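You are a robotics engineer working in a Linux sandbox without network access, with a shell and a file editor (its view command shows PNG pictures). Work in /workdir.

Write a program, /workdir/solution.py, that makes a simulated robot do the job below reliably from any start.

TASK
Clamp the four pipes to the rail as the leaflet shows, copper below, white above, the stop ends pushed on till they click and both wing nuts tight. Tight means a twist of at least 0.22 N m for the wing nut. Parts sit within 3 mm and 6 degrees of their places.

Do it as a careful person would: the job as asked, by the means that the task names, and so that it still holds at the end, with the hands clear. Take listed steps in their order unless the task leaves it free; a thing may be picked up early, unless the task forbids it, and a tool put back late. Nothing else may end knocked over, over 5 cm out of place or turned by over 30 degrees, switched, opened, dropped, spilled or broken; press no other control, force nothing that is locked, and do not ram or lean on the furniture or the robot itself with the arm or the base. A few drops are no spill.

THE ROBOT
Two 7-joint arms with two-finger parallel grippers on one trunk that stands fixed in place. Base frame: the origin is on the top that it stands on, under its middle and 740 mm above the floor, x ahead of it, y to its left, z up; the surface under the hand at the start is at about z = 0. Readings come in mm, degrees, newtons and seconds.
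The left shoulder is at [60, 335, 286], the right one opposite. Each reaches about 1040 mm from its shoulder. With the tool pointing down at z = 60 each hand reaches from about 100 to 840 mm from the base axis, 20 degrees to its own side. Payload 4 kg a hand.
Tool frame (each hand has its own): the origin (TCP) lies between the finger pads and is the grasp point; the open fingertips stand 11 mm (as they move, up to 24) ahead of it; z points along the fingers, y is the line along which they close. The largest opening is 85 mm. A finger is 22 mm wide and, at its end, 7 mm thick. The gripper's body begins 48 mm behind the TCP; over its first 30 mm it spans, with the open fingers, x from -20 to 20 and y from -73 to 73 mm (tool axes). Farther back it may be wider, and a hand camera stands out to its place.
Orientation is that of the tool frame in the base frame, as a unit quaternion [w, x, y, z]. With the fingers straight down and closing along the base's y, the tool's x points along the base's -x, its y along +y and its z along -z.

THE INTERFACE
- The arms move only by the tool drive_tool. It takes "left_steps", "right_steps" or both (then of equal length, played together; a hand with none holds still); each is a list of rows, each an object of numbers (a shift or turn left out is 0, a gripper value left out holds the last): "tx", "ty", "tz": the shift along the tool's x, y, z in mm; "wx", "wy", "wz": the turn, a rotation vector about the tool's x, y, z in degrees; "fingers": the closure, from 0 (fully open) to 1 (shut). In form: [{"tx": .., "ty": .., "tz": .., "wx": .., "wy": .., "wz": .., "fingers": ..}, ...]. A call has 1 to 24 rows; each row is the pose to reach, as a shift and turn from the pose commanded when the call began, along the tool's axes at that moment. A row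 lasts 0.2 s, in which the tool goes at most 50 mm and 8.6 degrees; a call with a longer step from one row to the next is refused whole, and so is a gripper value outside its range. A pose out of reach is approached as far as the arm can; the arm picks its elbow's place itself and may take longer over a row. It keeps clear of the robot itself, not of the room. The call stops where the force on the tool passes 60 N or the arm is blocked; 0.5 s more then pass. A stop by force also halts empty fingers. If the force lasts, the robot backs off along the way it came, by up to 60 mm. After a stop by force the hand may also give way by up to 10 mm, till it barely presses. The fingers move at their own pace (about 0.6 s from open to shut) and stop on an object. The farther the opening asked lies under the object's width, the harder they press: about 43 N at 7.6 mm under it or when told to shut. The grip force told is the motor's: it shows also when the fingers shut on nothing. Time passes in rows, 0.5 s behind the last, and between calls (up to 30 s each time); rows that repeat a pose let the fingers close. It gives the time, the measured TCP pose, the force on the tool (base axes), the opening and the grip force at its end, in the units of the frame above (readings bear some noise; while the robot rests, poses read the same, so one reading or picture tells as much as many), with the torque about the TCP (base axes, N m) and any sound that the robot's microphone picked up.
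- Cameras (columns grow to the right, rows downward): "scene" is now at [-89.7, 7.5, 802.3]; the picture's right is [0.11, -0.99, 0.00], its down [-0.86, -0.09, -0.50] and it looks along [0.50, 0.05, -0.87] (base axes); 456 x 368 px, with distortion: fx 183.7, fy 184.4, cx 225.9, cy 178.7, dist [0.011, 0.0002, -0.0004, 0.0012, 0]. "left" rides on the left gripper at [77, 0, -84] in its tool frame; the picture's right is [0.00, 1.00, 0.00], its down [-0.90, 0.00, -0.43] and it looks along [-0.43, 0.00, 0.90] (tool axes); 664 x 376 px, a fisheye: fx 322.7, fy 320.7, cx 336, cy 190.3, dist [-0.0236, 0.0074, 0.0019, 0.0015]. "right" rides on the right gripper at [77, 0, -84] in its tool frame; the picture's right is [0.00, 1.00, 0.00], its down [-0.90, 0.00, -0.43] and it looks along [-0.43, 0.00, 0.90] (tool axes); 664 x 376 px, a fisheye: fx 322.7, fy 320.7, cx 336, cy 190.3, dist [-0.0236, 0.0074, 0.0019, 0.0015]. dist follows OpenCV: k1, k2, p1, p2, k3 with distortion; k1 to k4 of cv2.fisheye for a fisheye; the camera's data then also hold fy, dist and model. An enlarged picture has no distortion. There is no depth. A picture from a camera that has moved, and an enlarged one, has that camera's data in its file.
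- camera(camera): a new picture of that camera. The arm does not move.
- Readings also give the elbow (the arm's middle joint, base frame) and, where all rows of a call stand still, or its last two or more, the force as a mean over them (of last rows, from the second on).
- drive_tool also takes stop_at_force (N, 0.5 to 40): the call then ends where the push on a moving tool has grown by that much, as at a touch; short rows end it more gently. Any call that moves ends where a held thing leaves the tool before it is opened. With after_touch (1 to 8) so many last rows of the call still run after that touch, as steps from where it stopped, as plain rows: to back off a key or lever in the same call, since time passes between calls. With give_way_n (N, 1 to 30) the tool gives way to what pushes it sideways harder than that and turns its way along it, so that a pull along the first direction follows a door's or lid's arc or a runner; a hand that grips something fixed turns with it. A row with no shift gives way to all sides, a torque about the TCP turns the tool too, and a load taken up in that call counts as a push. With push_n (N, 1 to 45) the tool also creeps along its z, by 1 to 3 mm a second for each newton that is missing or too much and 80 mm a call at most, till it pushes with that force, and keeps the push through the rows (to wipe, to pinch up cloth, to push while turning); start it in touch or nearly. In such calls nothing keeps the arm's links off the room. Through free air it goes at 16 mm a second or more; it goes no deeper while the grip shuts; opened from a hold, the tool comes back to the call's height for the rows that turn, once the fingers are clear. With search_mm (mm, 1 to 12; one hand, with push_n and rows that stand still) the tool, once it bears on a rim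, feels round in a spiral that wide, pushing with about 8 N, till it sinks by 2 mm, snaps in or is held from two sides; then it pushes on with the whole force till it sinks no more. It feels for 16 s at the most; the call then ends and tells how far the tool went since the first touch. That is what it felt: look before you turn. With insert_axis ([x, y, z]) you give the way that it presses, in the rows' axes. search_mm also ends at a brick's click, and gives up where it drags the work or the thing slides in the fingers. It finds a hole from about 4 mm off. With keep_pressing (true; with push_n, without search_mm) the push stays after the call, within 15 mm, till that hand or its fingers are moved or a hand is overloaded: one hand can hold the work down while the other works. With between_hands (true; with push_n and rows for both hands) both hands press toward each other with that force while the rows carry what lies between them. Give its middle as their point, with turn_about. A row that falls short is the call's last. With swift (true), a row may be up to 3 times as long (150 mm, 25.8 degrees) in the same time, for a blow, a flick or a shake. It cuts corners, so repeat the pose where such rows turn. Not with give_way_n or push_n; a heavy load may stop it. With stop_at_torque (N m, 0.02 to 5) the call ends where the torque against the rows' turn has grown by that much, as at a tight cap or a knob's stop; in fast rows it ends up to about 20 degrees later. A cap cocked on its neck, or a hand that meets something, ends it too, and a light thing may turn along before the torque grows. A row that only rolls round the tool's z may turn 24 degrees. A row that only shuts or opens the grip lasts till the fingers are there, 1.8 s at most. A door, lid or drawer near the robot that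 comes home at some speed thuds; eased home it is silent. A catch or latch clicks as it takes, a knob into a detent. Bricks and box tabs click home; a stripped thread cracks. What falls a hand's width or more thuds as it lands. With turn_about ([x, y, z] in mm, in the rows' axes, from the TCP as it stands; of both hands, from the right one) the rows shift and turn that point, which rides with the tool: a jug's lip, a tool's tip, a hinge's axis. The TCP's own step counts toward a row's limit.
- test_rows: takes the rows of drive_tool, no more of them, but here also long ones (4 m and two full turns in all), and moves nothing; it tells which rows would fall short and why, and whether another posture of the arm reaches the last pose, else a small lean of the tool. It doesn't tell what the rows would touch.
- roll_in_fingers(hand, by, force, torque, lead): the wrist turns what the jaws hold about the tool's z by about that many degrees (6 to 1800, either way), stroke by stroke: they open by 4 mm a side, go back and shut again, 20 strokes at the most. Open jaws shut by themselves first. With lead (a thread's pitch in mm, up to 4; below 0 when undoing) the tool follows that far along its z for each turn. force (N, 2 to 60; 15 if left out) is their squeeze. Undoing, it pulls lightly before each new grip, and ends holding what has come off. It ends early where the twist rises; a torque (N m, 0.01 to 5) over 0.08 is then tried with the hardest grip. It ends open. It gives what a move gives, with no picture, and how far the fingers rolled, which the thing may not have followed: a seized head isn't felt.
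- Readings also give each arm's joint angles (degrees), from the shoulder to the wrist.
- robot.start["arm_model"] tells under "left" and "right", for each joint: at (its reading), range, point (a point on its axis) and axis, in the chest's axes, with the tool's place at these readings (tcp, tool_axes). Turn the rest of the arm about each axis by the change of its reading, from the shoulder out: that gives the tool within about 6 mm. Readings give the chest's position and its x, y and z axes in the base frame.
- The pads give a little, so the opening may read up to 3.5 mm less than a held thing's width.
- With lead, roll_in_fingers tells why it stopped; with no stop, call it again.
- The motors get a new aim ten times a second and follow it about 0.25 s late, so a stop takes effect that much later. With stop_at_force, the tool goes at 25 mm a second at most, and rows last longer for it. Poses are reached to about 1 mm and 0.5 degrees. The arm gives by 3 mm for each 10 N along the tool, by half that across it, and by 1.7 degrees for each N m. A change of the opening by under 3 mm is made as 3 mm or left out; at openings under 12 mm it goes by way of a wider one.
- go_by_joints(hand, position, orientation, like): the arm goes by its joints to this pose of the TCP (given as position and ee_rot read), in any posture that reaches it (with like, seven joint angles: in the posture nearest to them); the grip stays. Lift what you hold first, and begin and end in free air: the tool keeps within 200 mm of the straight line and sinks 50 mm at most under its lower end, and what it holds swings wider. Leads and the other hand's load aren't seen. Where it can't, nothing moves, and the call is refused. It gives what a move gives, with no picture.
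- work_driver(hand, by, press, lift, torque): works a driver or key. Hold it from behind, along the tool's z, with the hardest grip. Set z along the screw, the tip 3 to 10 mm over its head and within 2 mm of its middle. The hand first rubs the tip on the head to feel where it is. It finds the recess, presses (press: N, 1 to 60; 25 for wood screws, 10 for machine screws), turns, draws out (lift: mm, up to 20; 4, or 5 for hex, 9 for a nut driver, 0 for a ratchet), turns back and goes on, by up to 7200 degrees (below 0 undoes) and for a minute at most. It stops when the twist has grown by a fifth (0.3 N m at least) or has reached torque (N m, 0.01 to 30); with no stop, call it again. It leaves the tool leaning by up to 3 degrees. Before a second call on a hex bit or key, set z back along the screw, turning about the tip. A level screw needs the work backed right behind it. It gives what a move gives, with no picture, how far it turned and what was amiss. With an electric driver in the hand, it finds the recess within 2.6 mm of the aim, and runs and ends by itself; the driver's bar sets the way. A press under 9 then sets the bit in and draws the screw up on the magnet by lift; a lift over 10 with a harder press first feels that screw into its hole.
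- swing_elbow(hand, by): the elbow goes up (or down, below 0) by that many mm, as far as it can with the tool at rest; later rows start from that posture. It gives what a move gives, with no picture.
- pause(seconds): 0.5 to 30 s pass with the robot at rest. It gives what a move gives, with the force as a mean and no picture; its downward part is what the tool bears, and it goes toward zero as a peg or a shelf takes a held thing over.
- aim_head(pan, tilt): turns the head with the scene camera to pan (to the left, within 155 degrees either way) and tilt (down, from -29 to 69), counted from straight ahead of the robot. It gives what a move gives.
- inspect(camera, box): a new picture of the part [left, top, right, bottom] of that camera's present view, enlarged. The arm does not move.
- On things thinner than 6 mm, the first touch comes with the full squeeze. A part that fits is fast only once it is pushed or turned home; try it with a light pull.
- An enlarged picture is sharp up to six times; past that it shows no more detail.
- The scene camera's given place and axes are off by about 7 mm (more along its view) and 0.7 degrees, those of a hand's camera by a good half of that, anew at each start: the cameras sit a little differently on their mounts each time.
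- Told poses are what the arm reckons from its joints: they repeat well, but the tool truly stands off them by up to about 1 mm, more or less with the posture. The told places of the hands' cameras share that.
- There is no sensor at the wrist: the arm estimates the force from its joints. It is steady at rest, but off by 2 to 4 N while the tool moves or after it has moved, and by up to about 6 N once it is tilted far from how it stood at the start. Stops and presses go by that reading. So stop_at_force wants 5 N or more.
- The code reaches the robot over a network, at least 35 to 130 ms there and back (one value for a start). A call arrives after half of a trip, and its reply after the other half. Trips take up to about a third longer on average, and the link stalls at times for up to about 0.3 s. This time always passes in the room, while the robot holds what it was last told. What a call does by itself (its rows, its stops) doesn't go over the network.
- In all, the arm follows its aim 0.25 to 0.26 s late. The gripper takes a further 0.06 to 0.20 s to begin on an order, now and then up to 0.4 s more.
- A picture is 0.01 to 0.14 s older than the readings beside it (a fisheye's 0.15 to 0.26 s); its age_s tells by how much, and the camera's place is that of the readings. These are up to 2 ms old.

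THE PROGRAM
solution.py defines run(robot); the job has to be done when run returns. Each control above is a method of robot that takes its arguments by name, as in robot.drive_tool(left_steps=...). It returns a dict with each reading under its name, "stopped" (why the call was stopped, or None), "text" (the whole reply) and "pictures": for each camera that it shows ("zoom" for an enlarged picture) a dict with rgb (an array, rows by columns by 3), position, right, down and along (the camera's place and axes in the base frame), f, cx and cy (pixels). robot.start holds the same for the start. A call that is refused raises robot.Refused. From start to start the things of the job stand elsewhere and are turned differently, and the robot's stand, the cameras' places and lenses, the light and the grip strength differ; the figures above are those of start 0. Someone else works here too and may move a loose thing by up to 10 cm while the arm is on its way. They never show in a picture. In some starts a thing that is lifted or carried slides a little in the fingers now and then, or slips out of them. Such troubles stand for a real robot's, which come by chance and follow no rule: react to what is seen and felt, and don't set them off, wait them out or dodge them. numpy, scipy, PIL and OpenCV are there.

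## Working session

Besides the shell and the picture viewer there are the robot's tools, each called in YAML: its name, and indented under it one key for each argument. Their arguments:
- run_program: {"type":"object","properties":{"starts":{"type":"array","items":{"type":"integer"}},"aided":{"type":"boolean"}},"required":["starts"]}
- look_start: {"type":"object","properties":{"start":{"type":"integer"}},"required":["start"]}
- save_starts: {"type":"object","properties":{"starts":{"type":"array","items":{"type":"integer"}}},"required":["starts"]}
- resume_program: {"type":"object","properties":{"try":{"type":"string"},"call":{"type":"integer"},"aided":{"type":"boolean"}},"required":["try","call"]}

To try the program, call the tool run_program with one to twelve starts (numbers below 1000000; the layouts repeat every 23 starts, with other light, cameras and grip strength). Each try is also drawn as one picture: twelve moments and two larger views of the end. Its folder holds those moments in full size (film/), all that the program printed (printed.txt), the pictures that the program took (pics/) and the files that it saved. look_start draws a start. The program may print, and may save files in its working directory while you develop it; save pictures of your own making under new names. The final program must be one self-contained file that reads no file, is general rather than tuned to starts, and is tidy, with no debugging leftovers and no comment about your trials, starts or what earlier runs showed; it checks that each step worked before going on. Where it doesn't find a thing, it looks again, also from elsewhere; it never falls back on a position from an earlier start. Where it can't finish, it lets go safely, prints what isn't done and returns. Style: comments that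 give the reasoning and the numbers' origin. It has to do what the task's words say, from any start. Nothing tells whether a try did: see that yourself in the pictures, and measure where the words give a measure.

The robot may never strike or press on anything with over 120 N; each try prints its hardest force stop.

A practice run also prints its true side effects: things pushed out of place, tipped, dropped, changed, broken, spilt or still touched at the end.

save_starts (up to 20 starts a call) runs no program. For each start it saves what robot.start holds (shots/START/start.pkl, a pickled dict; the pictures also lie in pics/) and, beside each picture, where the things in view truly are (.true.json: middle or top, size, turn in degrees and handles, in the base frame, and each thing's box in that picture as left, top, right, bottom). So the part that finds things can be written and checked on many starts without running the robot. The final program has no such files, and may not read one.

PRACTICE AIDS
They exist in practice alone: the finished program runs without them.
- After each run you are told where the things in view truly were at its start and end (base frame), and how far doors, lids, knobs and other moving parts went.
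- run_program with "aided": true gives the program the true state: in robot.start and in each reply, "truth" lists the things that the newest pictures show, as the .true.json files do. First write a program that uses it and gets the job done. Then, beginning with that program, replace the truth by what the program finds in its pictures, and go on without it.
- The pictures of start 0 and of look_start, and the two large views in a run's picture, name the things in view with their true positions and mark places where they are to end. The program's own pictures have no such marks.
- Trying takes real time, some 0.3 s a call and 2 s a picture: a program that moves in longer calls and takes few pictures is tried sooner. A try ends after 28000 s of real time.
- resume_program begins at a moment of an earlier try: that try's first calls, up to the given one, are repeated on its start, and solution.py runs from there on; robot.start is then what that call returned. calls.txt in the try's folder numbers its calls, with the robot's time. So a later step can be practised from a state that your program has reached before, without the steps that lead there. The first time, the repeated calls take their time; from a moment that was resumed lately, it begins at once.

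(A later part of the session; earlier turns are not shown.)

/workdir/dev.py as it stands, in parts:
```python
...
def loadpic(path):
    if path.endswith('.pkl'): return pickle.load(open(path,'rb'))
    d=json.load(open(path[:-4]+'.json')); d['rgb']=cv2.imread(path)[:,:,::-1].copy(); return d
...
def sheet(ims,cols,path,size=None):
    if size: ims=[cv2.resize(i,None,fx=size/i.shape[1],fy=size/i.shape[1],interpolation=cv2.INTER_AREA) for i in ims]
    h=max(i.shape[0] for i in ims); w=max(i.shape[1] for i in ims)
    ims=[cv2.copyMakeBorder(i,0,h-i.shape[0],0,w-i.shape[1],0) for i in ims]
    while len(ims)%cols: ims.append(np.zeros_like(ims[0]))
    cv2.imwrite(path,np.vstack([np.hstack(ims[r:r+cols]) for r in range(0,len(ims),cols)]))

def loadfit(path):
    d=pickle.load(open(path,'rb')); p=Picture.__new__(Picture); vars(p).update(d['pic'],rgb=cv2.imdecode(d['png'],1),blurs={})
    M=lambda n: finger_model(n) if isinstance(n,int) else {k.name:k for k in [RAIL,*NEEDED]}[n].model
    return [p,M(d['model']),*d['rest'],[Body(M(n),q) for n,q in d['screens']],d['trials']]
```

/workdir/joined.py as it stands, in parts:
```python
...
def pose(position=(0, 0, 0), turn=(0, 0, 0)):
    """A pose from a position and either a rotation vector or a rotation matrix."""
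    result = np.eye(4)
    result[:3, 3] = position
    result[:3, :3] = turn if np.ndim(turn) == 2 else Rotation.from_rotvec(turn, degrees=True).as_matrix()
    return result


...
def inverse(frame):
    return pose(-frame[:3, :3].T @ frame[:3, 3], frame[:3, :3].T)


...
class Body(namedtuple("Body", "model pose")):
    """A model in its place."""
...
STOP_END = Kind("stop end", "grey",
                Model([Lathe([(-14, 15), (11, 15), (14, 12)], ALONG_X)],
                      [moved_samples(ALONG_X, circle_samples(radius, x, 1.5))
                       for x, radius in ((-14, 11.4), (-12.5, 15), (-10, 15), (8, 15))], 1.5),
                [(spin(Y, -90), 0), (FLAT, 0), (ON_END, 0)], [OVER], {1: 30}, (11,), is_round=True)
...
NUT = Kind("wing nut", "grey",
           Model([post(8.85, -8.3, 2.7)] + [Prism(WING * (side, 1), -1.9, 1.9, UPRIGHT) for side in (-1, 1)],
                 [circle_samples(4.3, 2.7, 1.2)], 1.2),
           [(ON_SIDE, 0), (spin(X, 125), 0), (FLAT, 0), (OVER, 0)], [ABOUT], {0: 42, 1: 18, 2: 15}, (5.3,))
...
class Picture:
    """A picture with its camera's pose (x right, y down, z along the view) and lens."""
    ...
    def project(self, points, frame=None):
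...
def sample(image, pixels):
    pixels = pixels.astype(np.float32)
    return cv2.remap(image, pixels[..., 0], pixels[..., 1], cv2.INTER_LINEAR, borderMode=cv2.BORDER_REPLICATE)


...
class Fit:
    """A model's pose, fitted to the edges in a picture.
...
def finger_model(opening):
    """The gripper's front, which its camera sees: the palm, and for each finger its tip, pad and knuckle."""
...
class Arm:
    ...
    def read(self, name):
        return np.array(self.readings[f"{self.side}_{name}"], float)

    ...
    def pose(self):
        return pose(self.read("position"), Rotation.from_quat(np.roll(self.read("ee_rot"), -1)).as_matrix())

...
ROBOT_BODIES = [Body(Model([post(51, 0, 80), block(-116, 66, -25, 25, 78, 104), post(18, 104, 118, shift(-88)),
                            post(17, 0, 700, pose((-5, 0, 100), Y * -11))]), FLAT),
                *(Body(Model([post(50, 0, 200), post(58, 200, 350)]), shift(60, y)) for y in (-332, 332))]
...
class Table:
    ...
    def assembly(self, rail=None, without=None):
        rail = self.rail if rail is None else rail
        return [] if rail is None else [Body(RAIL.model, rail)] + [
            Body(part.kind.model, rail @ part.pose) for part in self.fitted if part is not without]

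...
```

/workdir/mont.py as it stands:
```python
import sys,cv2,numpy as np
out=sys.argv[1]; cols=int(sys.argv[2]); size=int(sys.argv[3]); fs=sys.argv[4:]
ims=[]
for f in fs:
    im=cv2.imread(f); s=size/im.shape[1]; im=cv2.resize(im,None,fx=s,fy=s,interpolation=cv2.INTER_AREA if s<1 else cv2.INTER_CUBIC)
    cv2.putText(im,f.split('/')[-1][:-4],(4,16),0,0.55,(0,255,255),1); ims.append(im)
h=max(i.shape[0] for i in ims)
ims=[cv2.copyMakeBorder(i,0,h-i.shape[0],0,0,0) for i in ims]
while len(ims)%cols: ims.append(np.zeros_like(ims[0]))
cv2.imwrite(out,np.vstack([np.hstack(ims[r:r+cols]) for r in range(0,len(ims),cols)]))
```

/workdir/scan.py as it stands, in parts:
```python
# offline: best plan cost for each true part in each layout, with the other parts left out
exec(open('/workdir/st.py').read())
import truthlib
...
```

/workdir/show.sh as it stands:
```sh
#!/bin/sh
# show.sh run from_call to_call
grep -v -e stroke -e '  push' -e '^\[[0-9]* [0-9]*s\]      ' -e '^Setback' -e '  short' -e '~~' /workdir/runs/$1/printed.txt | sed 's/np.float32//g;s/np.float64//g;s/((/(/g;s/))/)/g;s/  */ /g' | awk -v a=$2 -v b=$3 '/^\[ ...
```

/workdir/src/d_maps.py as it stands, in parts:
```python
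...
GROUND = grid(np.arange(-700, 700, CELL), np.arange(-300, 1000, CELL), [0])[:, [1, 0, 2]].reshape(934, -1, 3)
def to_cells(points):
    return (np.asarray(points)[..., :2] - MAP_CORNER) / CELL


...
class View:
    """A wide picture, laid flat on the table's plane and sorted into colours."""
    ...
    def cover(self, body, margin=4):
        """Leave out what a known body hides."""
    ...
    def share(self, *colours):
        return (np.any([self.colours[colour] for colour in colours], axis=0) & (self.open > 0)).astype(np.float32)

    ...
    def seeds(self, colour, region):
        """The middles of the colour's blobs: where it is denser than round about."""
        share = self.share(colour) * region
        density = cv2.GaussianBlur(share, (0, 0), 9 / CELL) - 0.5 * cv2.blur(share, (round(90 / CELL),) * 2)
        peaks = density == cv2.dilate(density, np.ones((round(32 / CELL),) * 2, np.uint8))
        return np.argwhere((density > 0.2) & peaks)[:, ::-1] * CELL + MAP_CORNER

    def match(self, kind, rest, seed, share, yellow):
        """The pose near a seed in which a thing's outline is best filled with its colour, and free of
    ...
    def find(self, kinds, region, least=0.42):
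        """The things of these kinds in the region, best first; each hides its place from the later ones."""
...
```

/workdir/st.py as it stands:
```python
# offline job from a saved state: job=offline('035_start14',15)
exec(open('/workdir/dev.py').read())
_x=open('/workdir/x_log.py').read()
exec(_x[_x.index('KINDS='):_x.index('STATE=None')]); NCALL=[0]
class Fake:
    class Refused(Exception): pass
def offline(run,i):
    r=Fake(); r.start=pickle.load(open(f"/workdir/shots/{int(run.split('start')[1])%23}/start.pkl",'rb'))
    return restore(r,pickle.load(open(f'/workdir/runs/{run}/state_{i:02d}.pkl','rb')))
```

View /workdir/runs/039_start21/film.png

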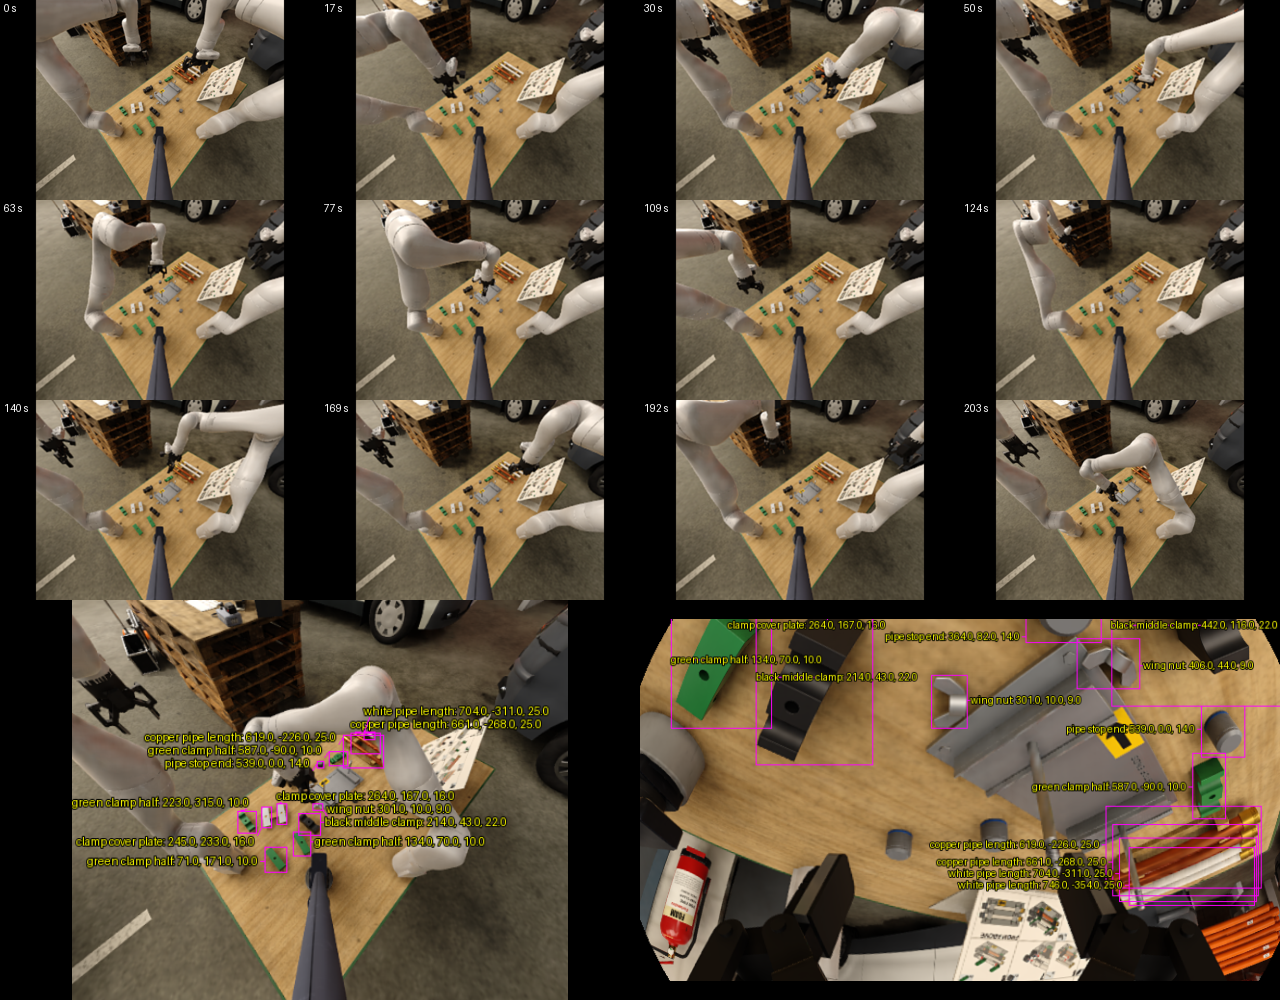

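```bash
cd /workdir && for s in 10 4 5; do echo == $s; ./show.sh 039_start$s 0 2000 140 | grep -n -e 'stop end' | tail -32; done
```

```text
== 10
101:[549 950s] pick right stop end 6.78 [547.04 -25.61 25.3 ] [-235.77 45. ] 50 False
103:[558 965s] in hand stop end 0.69 [-2.15 0.08 1.73 -0. -0.71 0. ] 30
104:[569 990s] examine stop end 0.98 [ 0.04 -0.18 0. 0. -0. 179.67]
105:[569 990s] pick left stop end 4.55 [615.13 -69.87 27.93] [-60.33 0. ] 50 True
106:[580 1012s] in hand stop end 0.82 [-2.1 0.83 1.4 -0. 0.6 -0. ] 30
107:[586 1023s] in hand stop end 0.81 [-1.48 0.84 1.77 -0. -0.03 -0. ] 30
110:[616 1071s] review stop end 0.77 0.84 [ 0.25 -0.85 -0. 0. 0. -0.32]
161:[794 1358s] examine stop end 0.88 [ 0.24 0.13 0. -0. 0. 0.21]
162:[794 1358s] pick left stop end 6.48 [405.27 70. 27.93] [-29.79 0. ] 50 True
163:[800 1367s] INJECT lift stop end [405.18 69.79 67.97]
164:[802 1370s] SETBACK injected lift of stop end
165:[812 1382s] review stop end 0.23 0.96 [-6.04 -0.28 -0. -0. 0. -0.01]
167:[815 1387s] examine stop end 0.92 [-0. 0.88 0.3 3.83 0. -0. ]
168:[815 1387s] pick left stop end 6.35 [ 162.84 -194.42 25.3 ] [ 8.63 -45. ] 50 False
170:[827 1410s] in hand stop end 0.97 [-1.84 0.86 1.86 -0. 3.27 0. ] 30
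171:[836 1426s] examine stop end 0.88 [ 2.05 -7.33 0. 0. -0. 0.25]
172:[836 1426s] pick left stop end 2.24 [364.68 145.44 27.72] [59.76 0. ] 50 True
173:[845 1440s] in hand stop end 0.82 [-0.8 0.72 1.35 -0. 0.44 -0. ] 29
174:[851 1449s] in hand stop end 0.8 [-0.92 0.68 1.15 -0. -0.06 -0. ] 29
177:[877 1487s] review stop end 0.82 1.0 [ 0.34 -0.48 -0. 0. 0. 0.27]
180:[880 1491s] examine stop end 0.59 [ 2.97 -0.44 -0. 0. -0. 173.11]
181:[892 1513s] stray stop end [(0.57), (0.8), (0.57), (0.79), (0.56), (0.8), (0.51), (0.8), (0.5), (0.73)]
182:[902 1536s] stray stop end [(0.62), (0.74), (0.57), (0.78), (0.53), (0.74), (0.52), (0.77), (0.52), (0.76)]
183:[902 1536s] pick right stop end 1.9 [454.01 30.95 33.42] [-34.08 15. ] 50 False
184:[908 1558s] INJECT lift stop end [453.78 31.02 53.83]
185:[910 1560s] SETBACK injected lift of stop end
186:[920 1573s] review stop end 0.29 0.94 [-29.15 -0.44 -0. 0. 0. 0.06]
188:[929 1592s] stray stop end [(0.56), (0.86), (0.56), (0.84), (0.56), (0.84), (0.56), (0.83), (0.56), (0.82)]
189:[942 1642s] examine stop end 0.86 [ 1. 1.19 0.25 -47.84 80.48 -47.84]
190:[952 1662s] stray stop end [(0.74), (0.71), (0.74), (0.71), (0.74), (0.7), (0.73), (0.72), (0.54), (0.69)]
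198:<run_path>.Hopeless: no stop end is in sight and within reach
199:SETBACK no stop end is in sight and within reach
== 4
87:[454 788s] examine stop end 0.9 [ -0. -1.46 1.56 -85.25 0. 0. ]
88:[454 788s] pick right stop end 6.78 [657.04 -49.88 25.3 ] [-91.74 -45. ] 50 False
89:[460 797s] INJECT lift stop end [657.14 -50.02 58. ]
90:[462 800s] SETBACK injected lift of stop end
91:[472 811s] review stop end 0.2 0.06 [-25.11 -0.5 -0. 0. -0. 0.14]
93:[493 833s] stray stop end [(0.19), (-0.05), (0.18), (0.05), (0.17), (0.03), (0.17), (-0.0), (0.14), (-0.02)]
94:[577 1002s] stray stop end [(0.38), (-0.35), (0.37), (-0.39), (0.36), (-0.26), (0.35), (-0.23), (0.35), (-0.26)]
95:[581 1026s] examine stop end 0.88 [ 0. 0.98 -0.4 -0. 90.26 155.73]
96:[581 1026s] pick left stop end 6.28 [537.23 110.57 25.3 ] [-110.82 45. ] 50 False
98:[590 1040s] in hand stop end 0.97 [-0.98 0.19 1.35 0. -0.31 -0. ] 30
99:[599 1057s] examine stop end 0.89 [ 0.2 -4.09 0. -0. 0. 0.12]
100:[599 1057s] pick left stop end 3.02 [582.22 31.56 27.93] [30.12 0. ] 50 True
101:[609 1072s] in hand stop end 0.87 [-0.82 -0.05 0.91 0. 0.02 0. ] 30
102:[615 1082s] in hand stop end 0.86 [-0.75 -0.05 0.93 0. -0.04 0. ] 30
105:[647 1124s] review stop end 0.77 0.84 [-1.46 -0.04 -0. 0. 0. -0.45]
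107:[658 1140s] review stop end 0.72 0.82 [ 1.53 -0.32 -0. 0. 0. -0.59]
124:[701 1214s] clear stop end [ 46.83 156.66 15.35]
125:[701 1214s] pick left stop end 0.73 [ 273.58 -154.37 30.19] [-137.49 0. ] 50 False
127:[710 1227s] in hand stop end 0.82 [-1.01 0.03 1.4 -0. -0.79 -0. ] 29
150:[802 1374s] examine stop end 0.89 [-0.16 0.71 -0. -0. 0. 0.21]
151:[802 1374s] pick left stop end 1.01 [ 265.49 -175.53 27.93] [-149.79 0. ] 50 True
152:[811 1386s] in hand stop end 0.85 [-0.71 -0.04 1.03 -0. 0.18 -0. ] 29
153:[817 1395s] in hand stop end 0.84 [-0.74 -0.05 0.9 -0. -0.07 -0. ] 29
156:[845 1434s] review stop end 0.81 0.99 [ 0.37 -0.68 -0. 0. -0. 0.06]
159:[867 1459s] stray stop end [(0.22), (0.07), (0.21), (0.03), (0.21), (-0.18), (0.2), (0.03), (0.2), (0.01)]
160:[948 1614s] stray stop end []
161:[986 1634s] stray stop end [(0.76), (-0.27), (0.74), (-0.12), (0.53), (-0.06), (0.53), (-0.19), (0.51), (-0.26)]
162:[1068 1810s] stray stop end []
163:[1090 1835s] stray stop end [(0.5), (-0.28), (0.49), (-0.29), (0.48), (-0.29), (0.48), (-0.32), (0.44), (-0.36)]
164:[1171 1990s] stray stop end []
172:<run_path>.Hopeless: no stop end is in sight and within reach
173:SETBACK no stop end is in sight and within reach
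== 5
87:[546 995s] review stop end 0.8 0.84 [ 0.22 -0.64 -0. -0. -0. -0.1 ]
90:[549 1003s] examine stop end 0.94 [ -0. 0.62 1.7 -179.71 -0. -0. ]
91:[549 1003s] pick right stop end 7.27 [258.2 -90.71 25.3 ] [-41.6 45. ] 50 False
92:[556 1015s] INJECT lift stop end [258.05 -90.74 63.38]
93:[558 1017s] SETBACK injected lift of stop end
94:[568 1029s] review stop end 0.32 0.21 [-23.31 -0.96 -0. -0. -0. -0.14]
96:[577 1042s] stray stop end [(0.77), (0.05), (0.58), (0.66), (0.57), (0.64), (0.56), (0.68), (0.55), (0.71)]
97:[590 1094s] examine stop end 0.88 [ 0. 0.66 0.14 -179.69 0. 0. ]
98:[590 1094s] pick right stop end 6.77 [ 149.38 -191.7 25.3 ] [-124.51 45. ] 50 False
99:[596 1104s] INJECT lift stop end [ 149.49 -191.6 52.68]
100:[598 1106s] SETBACK injected lift of stop end
101:[608 1116s] review stop end 0.3 0.23 [-23.46 -0.88 -0. -0. -0. -0.02]
103:[617 1131s] stray stop end [(0.83), (0.1), (0.82), (0.05), (0.49), (0.04), (0.48), (0.03), (0.45), (0.1)]
104:[705 1326s] stray stop end [(0.74), (-0.29), (0.71), (-0.31), (0.71), (-0.32), (0.7), (-0.34), (0.7), (-0.34)]
105:[715 1361s] stray stop end [(0.4), (0.63), (0.31), (0.62), (0.27), (0.7), (0.27), (0.69), (0.26), (0.68)]
106:[801 1541s] stray stop end [(0.37), (0.2), (0.35), (0.2), (0.33), (0.19), (0.3), (0.19), (0.27), (0.2)]
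107:[804 1555s] examine stop end 1.0 [ -0. -0.39 -0.73 0. -159.01 84.35]
108:[804 1555s] pick right stop end 6.77 [537.76 20.21 25.3 ] [-46.83 -45. ] 50 False
110:[814 1575s] in hand stop end 0.99 [ 0.05 -0.24 0.82 -0. -0.73 -0. ] 30
111:[824 1593s] examine stop end 0.9 [ 0.49 -2.66 0. 0. 0. 0. ]
112:[824 1593s] pick left stop end 2.98 [547.06 36.76 27.93] [-240. 0.] 50 True
113:[830 1602s] INJECT lift stop end [546.83 36.86 57.47]
114:[832 1605s] SETBACK injected lift of stop end
115:[842 1617s] review stop end 0.37 0.21 [-23.27 -1.07 -0. 0. 0. -0.04]
117:[853 1636s] stray stop end [(0.48), (0.14), (0.47), (0.2), (0.47), (0.15), (0.47), (0.14), (0.46), (0.17)]
118:[934 1794s] stray stop end [(0.48), (0.22), (0.41), (0.31), (0.41), (0.28), (0.41), (0.25), (0.39), (0.26)]
119:[944 1830s] stray stop end []
120:[1035 2028s] stray stop end [(0.43), (0.05), (0.42), (0.16), (0.41), (0.19), (0.39), (0.21), (0.38), (0.2)]
121:[1045 2059s] stray stop end []
122:[1138 2251s] stray stop end [(0.39), (0.18), (0.37), (0.18), (0.36), (0.12), (0.35), (0.17), (0.33), (0.2)]
130:<run_path>.Hopeless: no stop end is in sight and within reach
131:SETBACK no stop end is in sight and within reach
```

```bash
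cd /workdir && ls runs/039_start{4,5,10}/sight*.jpg | tr '\n' ' ' | sed 's#runs/039_##g'; python mont.py o.png 4 480 runs/039_start4/sight_048{7,0}.jpg runs/039_start4/sight_049*.jpg runs/039_start5/sight_057*.jpg runs/039_start5/sight_061*.jpg runs/039_start10/sight_092*.jpg 2>&1 | tail -1
```

```text
start10/sight_0352.jpg start10/sight_0355.jpg start10/sight_0358.jpg start10/sight_0433.jpg start10/sight_0436.jpg start10/sight_0439.jpg start10/sight_0472.jpg start10/sight_0476.jpg start10/sight_0479.jpg start10/sight_0662.jpg start10/sight_0665.jpg start10/sight_0668.jpg start10/sight_0886.jpg start10/sight_0889.jpg start10/sight_0892.jpg start10/sight_0896.jpg start10/sight_0899.jpg start10/sight_0902.jpg start10/sight_0923.jpg start10/sight_0926.jpg start10/sight_0929.jpg start10/sight_0946.jpg start10/sight_0949.jpg start10/sight_0952.jpg start4/sight_0298.jpg start4/sight_0301.jpg start4/sight_0304.jpg start4/sight_0430.jpg start4/sight_0444.jpg start4/sight_0448.jpg start4/sight_0475.jpg start4/sight_0489.jpg start4/sight_0493.jpg start4/sight_0571.jpg start4/sight_0574.jpg start4/sight_0577.jpg start4/sight_0848.jpg start4/sight_0863.jpg start4/sight_0867.jpg start4/sight_0942.jpg start4/sight_0945.jpg start4/sight_0948.jpg start4/sight_0952.jpg start4/sight_0966.jpg start4/sight_1062.jpg start4/sight_1065.jpg start4/sight_1068.jpg start4/sight_1072.jpg start4/sight_1086.jpg start4/sight_1090.jpg start4/sight_1165.jpg start4/sight_1168.jpg start4/sight_1171.jpg start5/sight_0279.jpg start5/sight_0282.jpg start5/sight_0285.jpg start5/sight_0359.jpg start5/sight_0362.jpg start5/sight_0365.jpg start5/sight_0409.jpg start5/sight_0415.jpg start5/sight_0418.jpg start5/sight_0443.jpg start5/sight_0446.jpg start5/sight_0449.jpg start5/sight_0571.jpg start5/sight_0574.jpg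 start5/sight_0577.jpg start5/sight_0611.jpg start5/sight_0614.jpg start5/sight_0617.jpg start5/sight_0699.jpg start5/sight_0702.jpg start5/sight_0705.jpg start5/sight_0709.jpg start5/sight_0712.jpg start5/sight_0715.jpg start5/sight_0795.jpg start5/sight_0798.jpg start5/sight_0801.jpg start5/sight_0847.jpg start5/sight_0850.jpg start5/sight_0853.jpg start5/sight_0928.jpg start5/sight_0931.jpg start5/sight_0934.jpg start5/sight_0938.jpg start5/sight_0941.jpg start5/sight_0944.jpg start5/sight_1028.jpg start5/sight_1032.jpg start5/sight_1035.jpg start5/sight_1039.jpg start5/sight_1042.jpg start5/sight_1045.jpg start5/sight_1131.jpg start5/sight_1135.jpg start5/sight_1138.jpg AttributeError: 'NoneType' object has no attribute 'shape'
```

```bash
cd /workdir && R=runs/039_start; python mont.py o.png 3 620 ${R}4/sight_0{475,489,493}.jpg ${R}5/sight_057{1,4,7}.jpg ${R}5/sight_061{1,4,7}.jpg ${R}10/sight_092{3,6,9}.jpg
```

```text
(no output)
```

View /workdir/o.png

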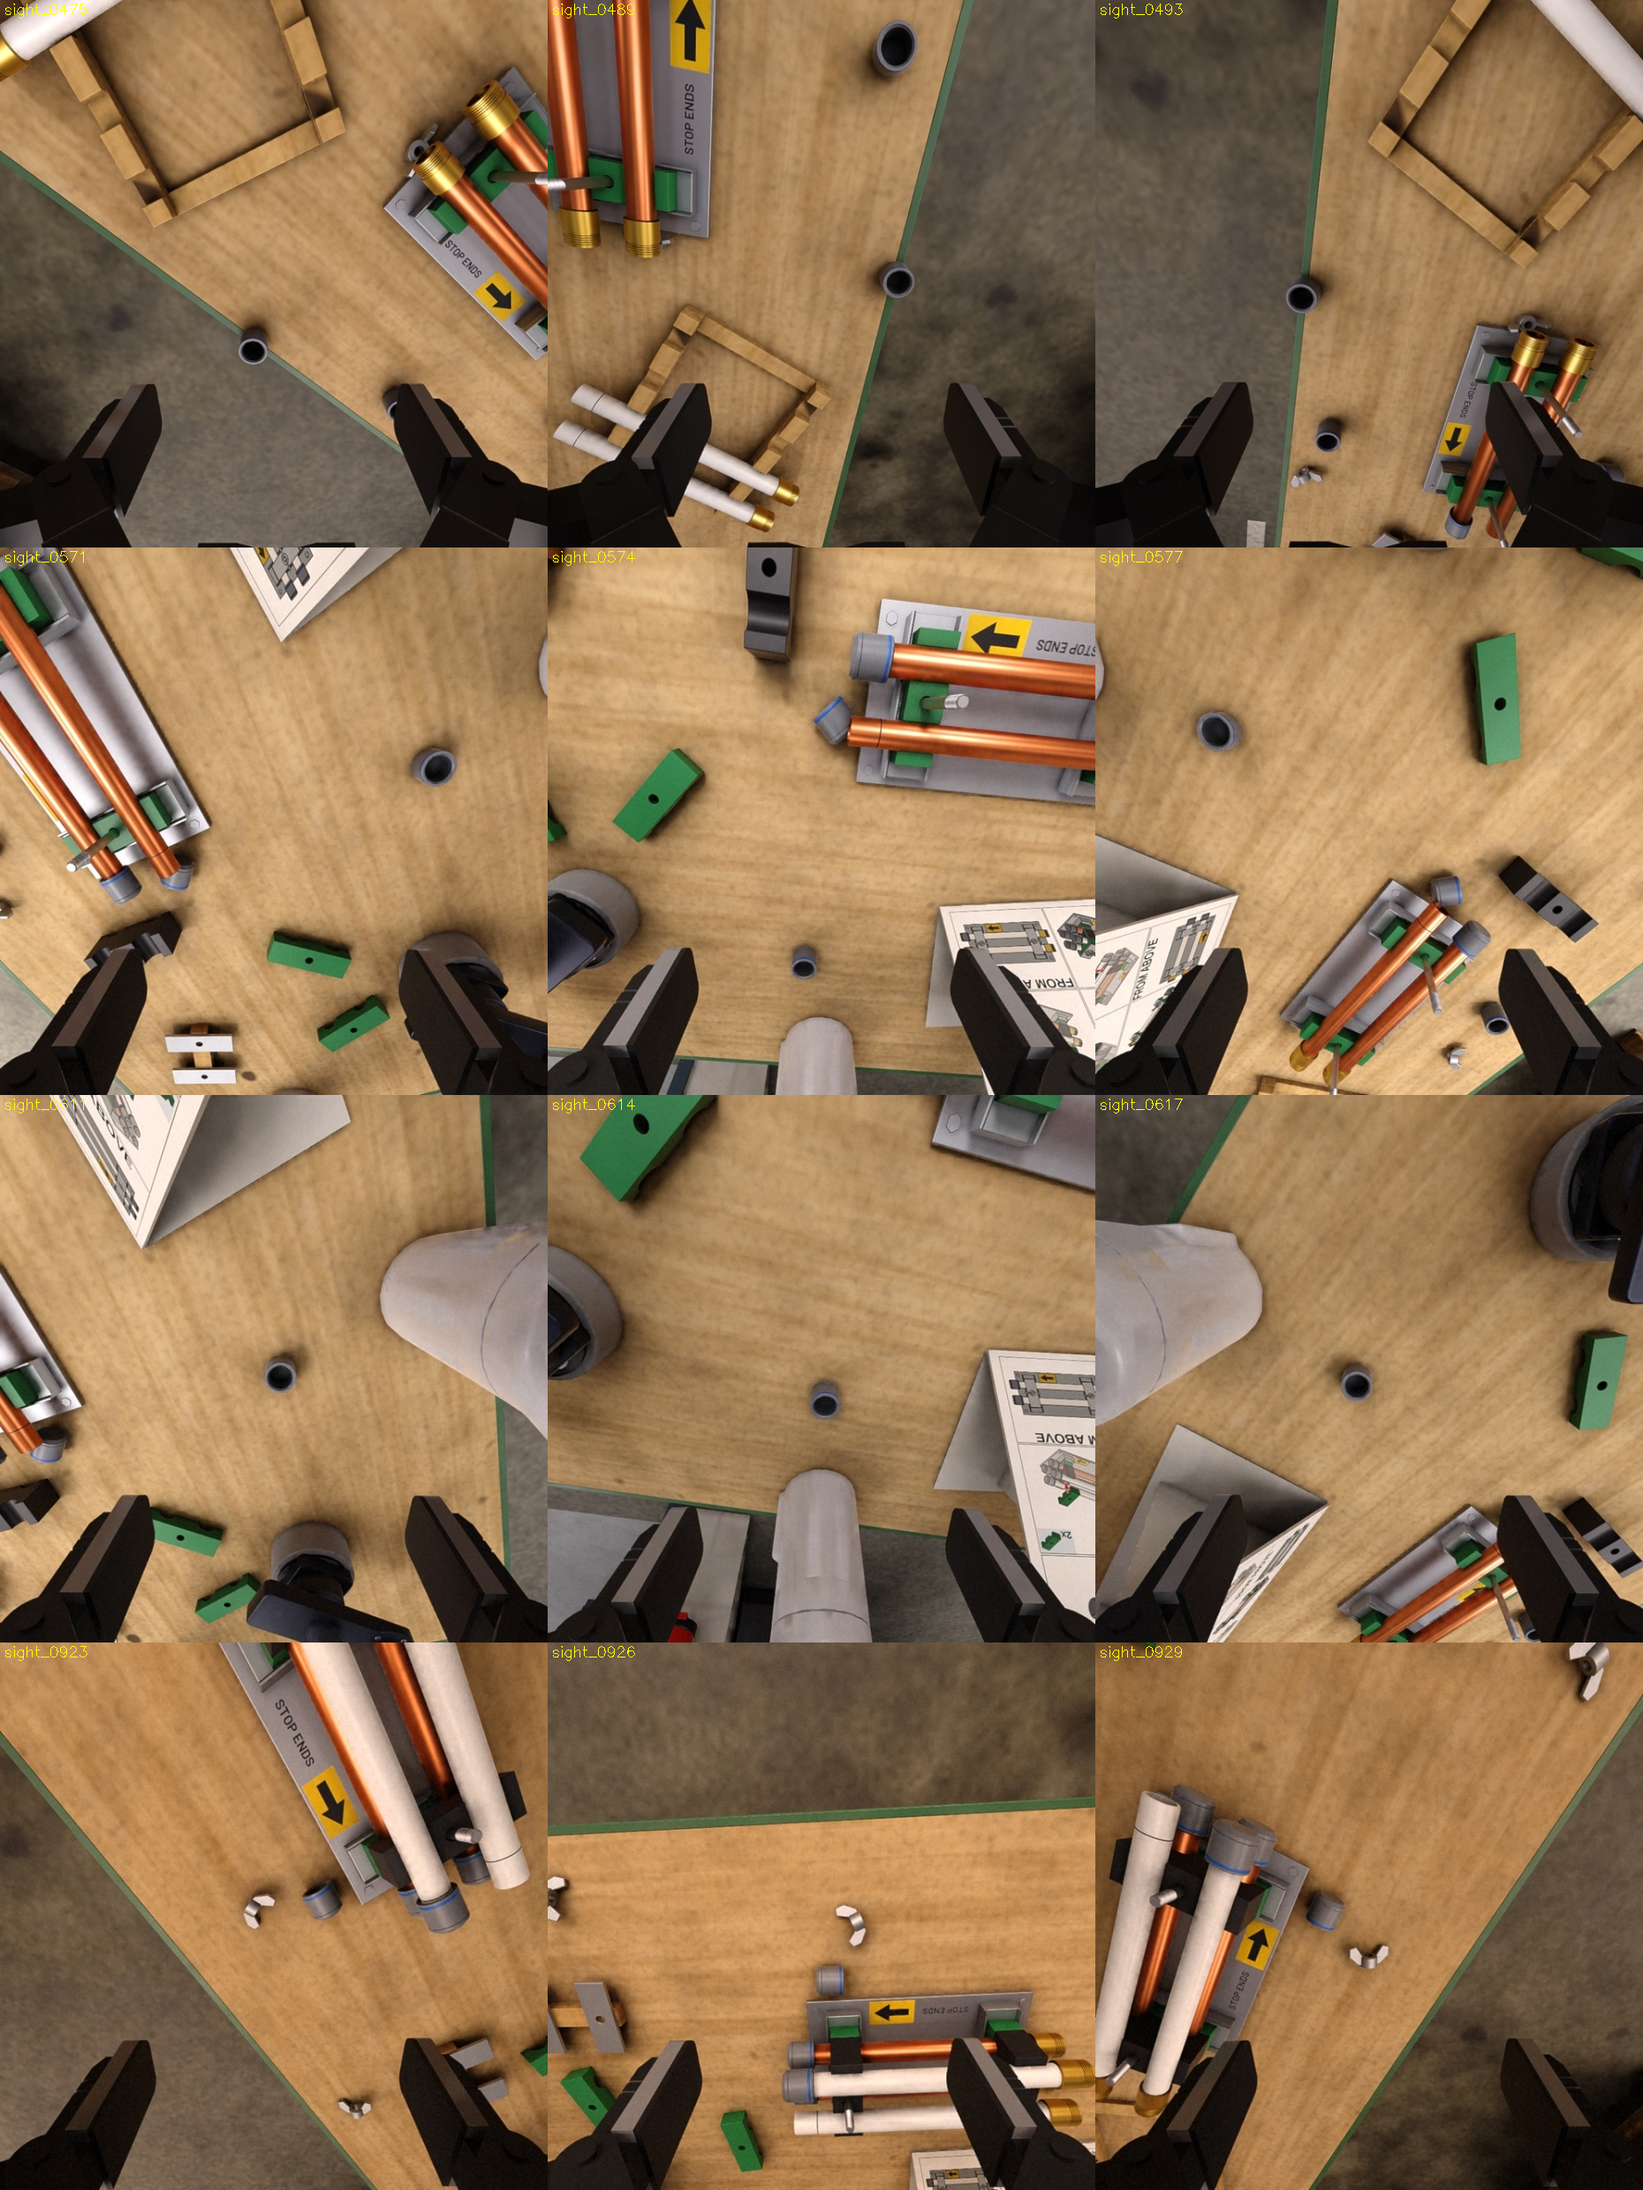

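```bash
cd /workdir && ls runs/039_start5/pics | wc -l; ls runs/039_start5/pics | head -5; grep -n camera runs/039_start5/calls.txt | awk '$1+0>540 && $1+0<830' | tr '\n' ';'; ls runs/039_start5/state*; ls runs/039_start5/pics | sed -n '100,140p' | tr '\n' ' '
```

```text
508
000_left.json
000_left.png
000_right.json
000_right.png
000_scene.json
565:565 1024.3 s camera;581:581 1066.8 s camera;584:584 1074.0 s camera;587:587 1080.2 s camera;605:605 1113.0 s camera;621:621 1153.6 s camera;624:624 1161.2 s camera;627:627 1168.0 s camera;634:634 1184.9 s camera;637:637 1189.3 s camera;640:640 1196.7 s camera;644:644 1208.7 s camera;647:647 1214.1 s camera;650:650 1221.2 s camera;653:653 1226.9 s camera;656:656 1230.7 s camera;662:662 1239.8 s camera;665:665 1243.2 s camera;668:668 1247.9 s camera;671:671 1255.6 s camera;674:674 1259.9 s camera;678:678 1269.1 s camera;681:681 1273.4 s camera;688:688 1289.3 s camera;693:693 1303.1 s camera;719:719 1383.0 s camera;722:722 1389.3 s camera;725:725 1395.1 s camera;731:731 1409.2 s camera;734:734 1413.5 s camera;737:737 1421.0 s camera;741:741 1431.5 s camera;744:744 1436.4 s camera;747:747 1442.2 s camera;750:750 1447.0 s camera;753:753 1450.5 s camera;758:758 1457.6 s camera;761:761 1460.9 s camera;764:764 1465.1 s camera;767:767 1470.8 s camera;770:770 1475.2 s camera;774:774 1484.4 s camera;777:777 1488.6 s camera;784:784 1504.1 s camera;789:789 1516.6 s camera;runs/039_start5/state_00.pkl
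runs/039_start5/state_01.pkl
runs/039_start5/state_02.pkl
runs/039_start5/state_03.pkl
runs/039_start5/state_04.pkl
runs/039_start5/state_05.pkl
1094_zoom.png 1098_zoom.json 1098_zoom.png 1101_zoom.json 1101_zoom.png 1105_zoom.json 1105_zoom.png 1109_zoom.json 1109_zoom.png 110_right.json 110_right.png 1112_zoom.json 1112_zoom.png 1116_right.json 1116_right.png 1119_right.json 1119_right.png 1122_right.json 1122_right.png 1128_left.json 1128_left.png 1131_left.json 1131_left.png 1134_left.json 1134_left.png 1138_left.json 1138_left.png 1141_left.json 1141_left.png 1144_left.json 1144_left.png 1147_left.json 1147_left.png 114_zoom.json 114_zoom.png 1150_left.json 1150_left.png 1155_right.json 1155_right.png 1159_right.json 1159_right.png 
```

```bash
cd /workdir && ls runs/039_start5/pics/*.png | grep -v zoom | sed 's#.*/##' | sort -n | awk '$1+0>560 && $1+0<720' | tr '\n' ' '; sed -n 560,566p runs/039_start5/calls.txt; sed -n 600,612p runs/039_start5/calls.txt
```

```text
618_right.png 635_right.png 638_right.png 641_right.png 660_right.png 677_right.png 680_right.png 683_right.png 690_left.png 693_left.png 696_left.png 700_left.png 704_left.png 707_left.png 710_left.png 713_left.png 719_right.png 560 1019.4 s drive_tool
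561 1020.4 s drive_tool
562 1021.8 s drive_tool
563 1022.1 s test_rows
564 1024.2 s drive_tool
565 1024.3 s camera
566 1025.5 s test_rows
600 1107.8 s drive_tool
601 1109.0 s drive_tool
602 1110.5 s drive_tool
603 1110.8 s test_rows
604 1112.9 s drive_tool
605 1113.0 s camera
606 1114.2 s test_rows
607 1116.4 s drive_tool
608 1116.5 s inspect
609 1117.0 s test_rows
610 1121.1 s drive_tool
611 1121.3 s inspect
612 1121.7 s test_rows
```

```bash
cd /workdir && cat > t.py <<'EOF'
exec(open('/workdir/st.py').read())
job=offline('039_start5',5); T=job.table
ims=[]
for f in ['618_right','660_right','677_right']:
    arm=job.arms['right' in f]
    p=Picture(loadpic(f'runs/039_start5/pics/{f}.png'),arm.correction)
    v=View(p,ROBOT_BODIES+[Body(finger_model(85),p.told@inverse(arm.mount))])
    for b in T.leaflet+T.assembly(): v.cover(b)
    region=cv2.dilate(T.top,np.ones((25,25),np.uint8))
    print(f,[ (s.round()) for s in v.seeds('grey',region)])
    for s in v.seeds('grey',region):
        if np.hypot(*(s-(149,-191)))<60:
            print(s,[round(float(v.match(STOP_END,r,s,v.share('grey'),v.share('yellow'))[0]),2) for r in STOP_END.rests])
    print([(q.kind.name,q.pose[:3,3].round(),round(q.trust,2)) for q in v.find([STOP_END,NUT],region)])
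    im=sample(p.rgb,p.project(GROUND))[:,:,::-1].copy()
    im2=im.copy(); im2[v.colours['grey']]=(255,0,255); im2[v.open==0]//=3
    c=to_cells([149,-191]).astype(int)
    ims+=[cv2.resize(x[c[1]-70:c[1]+70,c[0]-70:c[0]+70],None,fx=3,fy=3,interpolation=cv2.INTER_NEAREST) for x in (im,im2)]
sheet(ims,4,'o.png')
EOF
python t.py
```

```text
618_right [array([ 144., -202.]), array([339., -24.]), array([357.,  53.]), array([399.,  92.]), array([429., 114.])]
[ 144. -202.] [0.55, 0.5, 0.53]
[('wing nut', array([347.,  48.,   9.]), np.float32(0.4)), ('wing nut', array([333., -15.,   9.]), np.float32(0.36)), ('wing nut', array([389.,  89.,   9.]), np.float32(0.35)), ('wing nut', array([ 140., -198.,    9.]), np.float32(0.43)), ('wing nut', array([416., 116.,   9.]), np.float32(0.32))]
660_right [array([ 148., -205.])]
[ 148.5 -205. ] [0.71, 0.73, 0.81]
[('wing nut', array([ 151., -197.,    9.]), np.float32(0.42))]
677_right [array([ 808., -700.]), array([ 867., -637.]), array([ 798., -448.]), array([ 741., -418.]), array([ 796., -306.]), array([784., -62.]), array([753., -32.]), array([608., -22.]), array([326.,  -1.]), array([688.,  30.]), array([530.,  32.]), array([632.,  86.]), array([514., 108.]), array([364., 140.]), array([570., 152.]), array([478., 244.]), array([358., 276.]), array([426., 296.]), array([354., 320.])]
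[('wing nut', array([608., -25.,   9.]), np.float32(0.82)), ('wing nut', array([359., 307.,   9.]), np.float32(0.56)), ('stop end', array([ 731., -412.,   15.]), np.float32(0.36)), ('stop end', array([ 792., -442.,   15.]), np.float32(0.38)), ('wing nut', array([362., 272.,   9.]), np.float32(0.47)), ('wing nut', array([326.,  -8.,   9.]), np.float32(0.47)), ('wing nut', array([ 799., -297.,    9.]), np.float32(0.26)), ('wing nut', array([ 794., -689.,    9.]), np.float32(0.31)), ('wing nut', array([517., 101.,   9.]), np.float32(0.53)), ('stop end', array([ 871., -627.,   14.]), np.float32(0.21)), ('wing nut', array([368., 132.,   9.]), np.float32(0.38)), ('wing nut', array([787., -76.,   9.]), np.float32(0.21)), ('stop end', array([533.,  30.,  14.]), np.float32(0.42)), ('wing nut', array([614.,  86.,  13.]), np.float32(0.16))]
```

View /workdir/o.png

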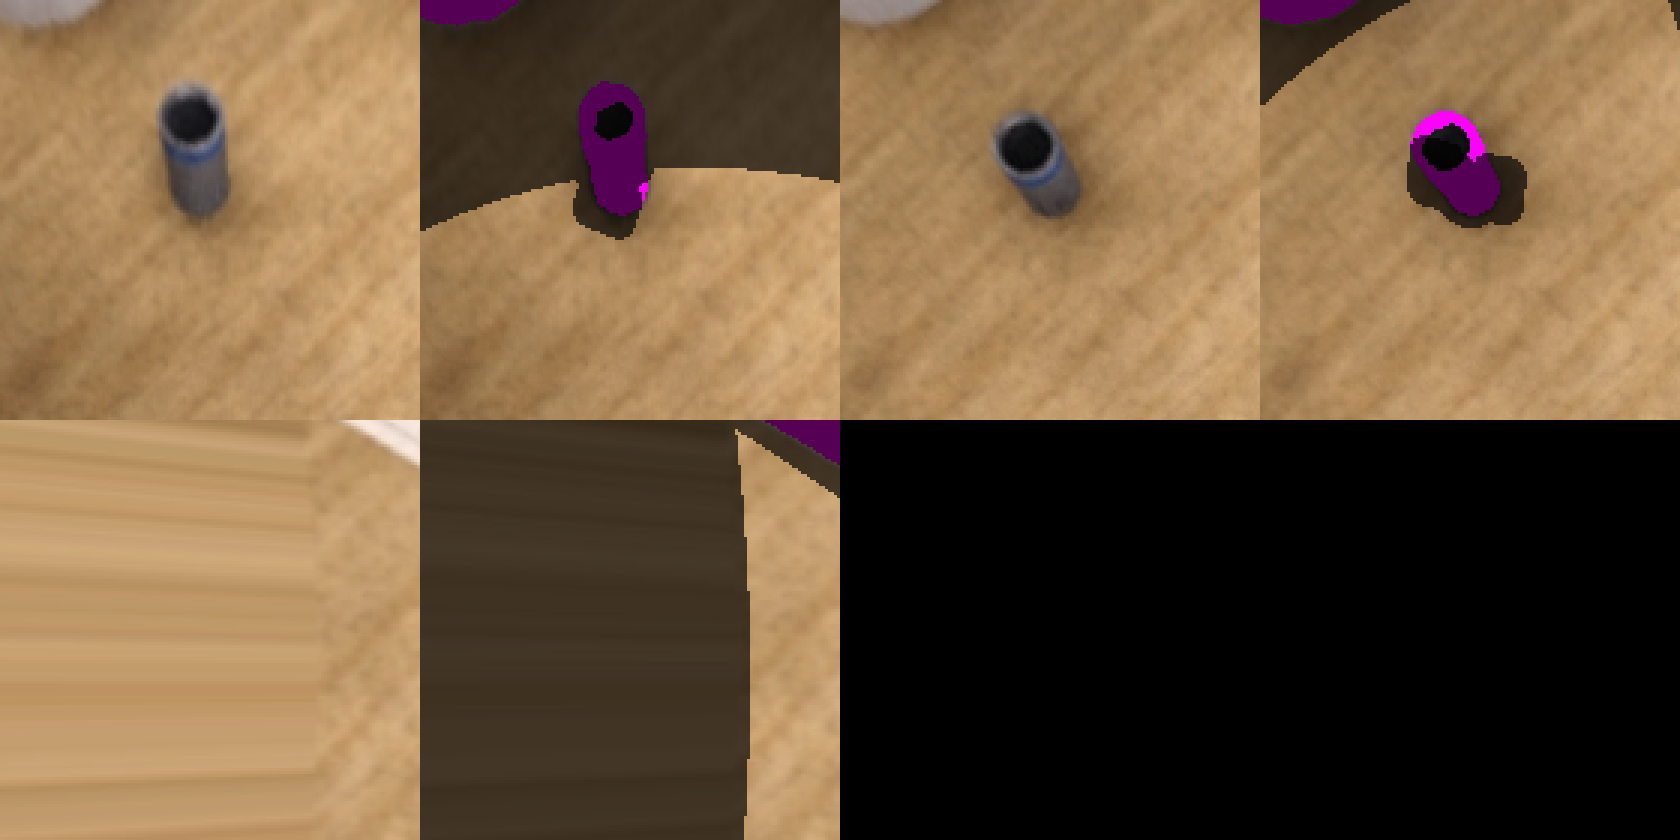

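```bash
cd /workdir && ./show.sh 039_start4 90 460 130 | grep -e nut -e clear| head -30; echo; ./show.sh 039_start7 1500 2200 130 | head -30; python mont.py o.png 3 500 runs/039_start10/fit_0880.jpg runs/039_start10/fit_0942.jpg runs/039_start10/fit_0836.jpg
```

```text
[173 315s] clear black clamp [175.95 73.72 22.08]
[191 348s] clear wing nut [-148.82 -34.47 8.9 ]
[197 365s] examine wing nut 0.98 [ 1.1 -0. 0.19 -0.01 -2.51 -1.4 ]
[197 365s] pick right wing nut 22.89 [ 546.98 -165.42 27.04] [-91.96 -30. ] 35 False
[203 376s] INJECT lift wing nut [ 546.87 -165.36 49.51]
[205 378s] SETBACK injected lift of wing nut

[1591 2440s] stray wing nut []
[1608 2462s] stray wing nut []
[1712 2585s] stray wing nut []
[1729 2607s] stray wing nut []
[1828 2711s] stray wing nut []
[1846 2736s] stray wing nut []
[1943 2839s] stray wing nut []
[1960 2861s] stray wing nut []
[2057 2963s] stray wing nut []
[2074 2986s] stray wing nut []
[2172 3092s] stray wing nut []
[2185 3098s] SETBACK no wing nut could be got ready
```

View /workdir/o.png

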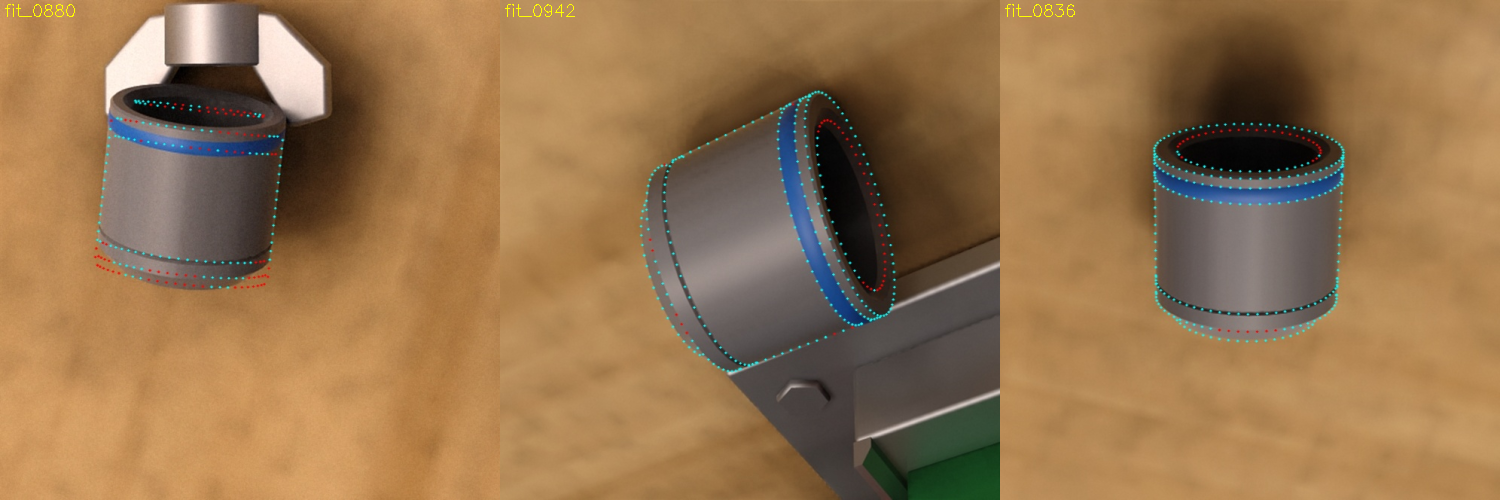

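```bash
cd /workdir && cat > t.py <<'EOF'
exec(open('/workdir/dev.py').read())
import re
for run in sorted(glob.glob('runs/03[589]_*')):
    L=open(run+'/printed.txt').read().split('\n')
    for i,l in enumerate(L):
        m=re.match(r'\[(\d+) \d+s\] pick (\w+) wing nut ([\d.]+) \[(.*?)\] \[(.*?)\] (\d+) False',l)
        if not m: continue
        n=int(m[1]); f=f'{run}/fit_{n:04d}.pkl'
        sl='stray'
        if os.path.exists(f):
            fit=Fit(*loadfit(f)); sl=f'roll {np.degrees(np.arcsin(fit.pose[2,0])):5.0f} axis {np.degrees(np.arcsin(fit.pose[2,2])):4.0f}'
        nxt=[x for x in L[i+1:i+8] if 'SETBACK' in x or 'set down' in x or 'pick' in x]
        sh=[x for x in L[i+1:i+4] if 'short' in x and x.startswith('[')]
        ih=[x for x in L[i+1:i+8] if 'in hand' in x]
        res=nxt[0].split('] ',1)[1][:45] if nxt else ''
        if not res.startswith('set down') or abs(float(sl.split()[1]) if sl!='stray' else 99)>9:
            print(run[5:],n,sl,'pitch',m[5].split()[1],'open',m[6],'short',sh[0].split()[3] if sh else '',res if 'SET' in res else 'ok',ih[0].split()[6] if ih and 'SET' not in res else '')
EOF
python t.py
```

```text
035_start15 686 roll   -17 axis    1 pitch 45. open 62 short 0.3 SETBACK the right hand closed to 4 mm instead 
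038_start17 615 roll   -19 axis   -1 pitch 45. open 62 short 0.2 ok 0.94
038_start17 742 roll   -19 axis   -0 pitch 45. open 62 short -0.09 SETBACK the left hand closed to 0 mm instead  
038_start21 147 roll     1 axis    1 pitch 30. open 25 short 0.06 SETBACK the right hand closed to 11 mm instea 
038_start21 166 roll   -18 axis    0 pitch 30. open 62 short 0.46 SETBACK the right hand closed to 17 mm instea 
038_start21 191 stray pitch 15. open 62 short 0.42 SETBACK the right hand closed to 28 mm instea 
038_start21 216 stray pitch 15. open 62 short 0.09 SETBACK the right hand closed to 28 mm instea 
038_start21 241 stray pitch 30. open 62 short 0.29 SETBACK the right hand closed to 28 mm instea 
038_start21 266 stray pitch 30. open 62 short -0.53 SETBACK the right hand closed to 28 mm instea 
038_start21 291 stray pitch -15. open 41 short 0.04 ok 0.88
038_start21 760 roll   -19 axis    0 pitch 45. open 62 short 0.2 SETBACK the left hand closed to 17 mm instead 
038_start21 896 roll   -21 axis   -0 pitch -45. open 62 short 0.11 ok 0.73
038_start22 616 roll    -4 axis   -0 pitch -45. open 62 short 0.04 SETBACK the wing nut slipped out of the left  
038_start37 732 roll   -18 axis    1 pitch 45. open 62 short -0.51 ok 0.99
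039_start17 371 stray pitch 0. open 42 short 0.04 ok 0.95
039_start17 394 roll   -19 axis    0 pitch 0. open 62 short 0.21 SETBACK the left hand closed to 17 mm instead 
039_start4 197 roll    -1 axis    0 pitch -30. open 35 short 0.16 SETBACK injected lift of wing nut 
039_start5 137 roll     0 axis    1 pitch 30. open 62 short -0.15 SETBACK the right hand closed to 0 mm instead 
039_start5 156 roll   -20 axis    1 pitch 0. open 62 short -0.29 ok 0.94
039_start7 169 stray pitch 0. open 62 short 0.28 ok 0.98
039_start7 189 roll    18 axis   -2 pitch 0. open 62 short -0.17 ok 0.44
039_start7 414 roll    17 axis    0 pitch 0. open 62 short -0.27 ok 0.94
039_start8 1053 roll   -22 axis    4 pitch 0. open 62 short -0.08 SETBACK the right hand closed to 0 mm instead 
```

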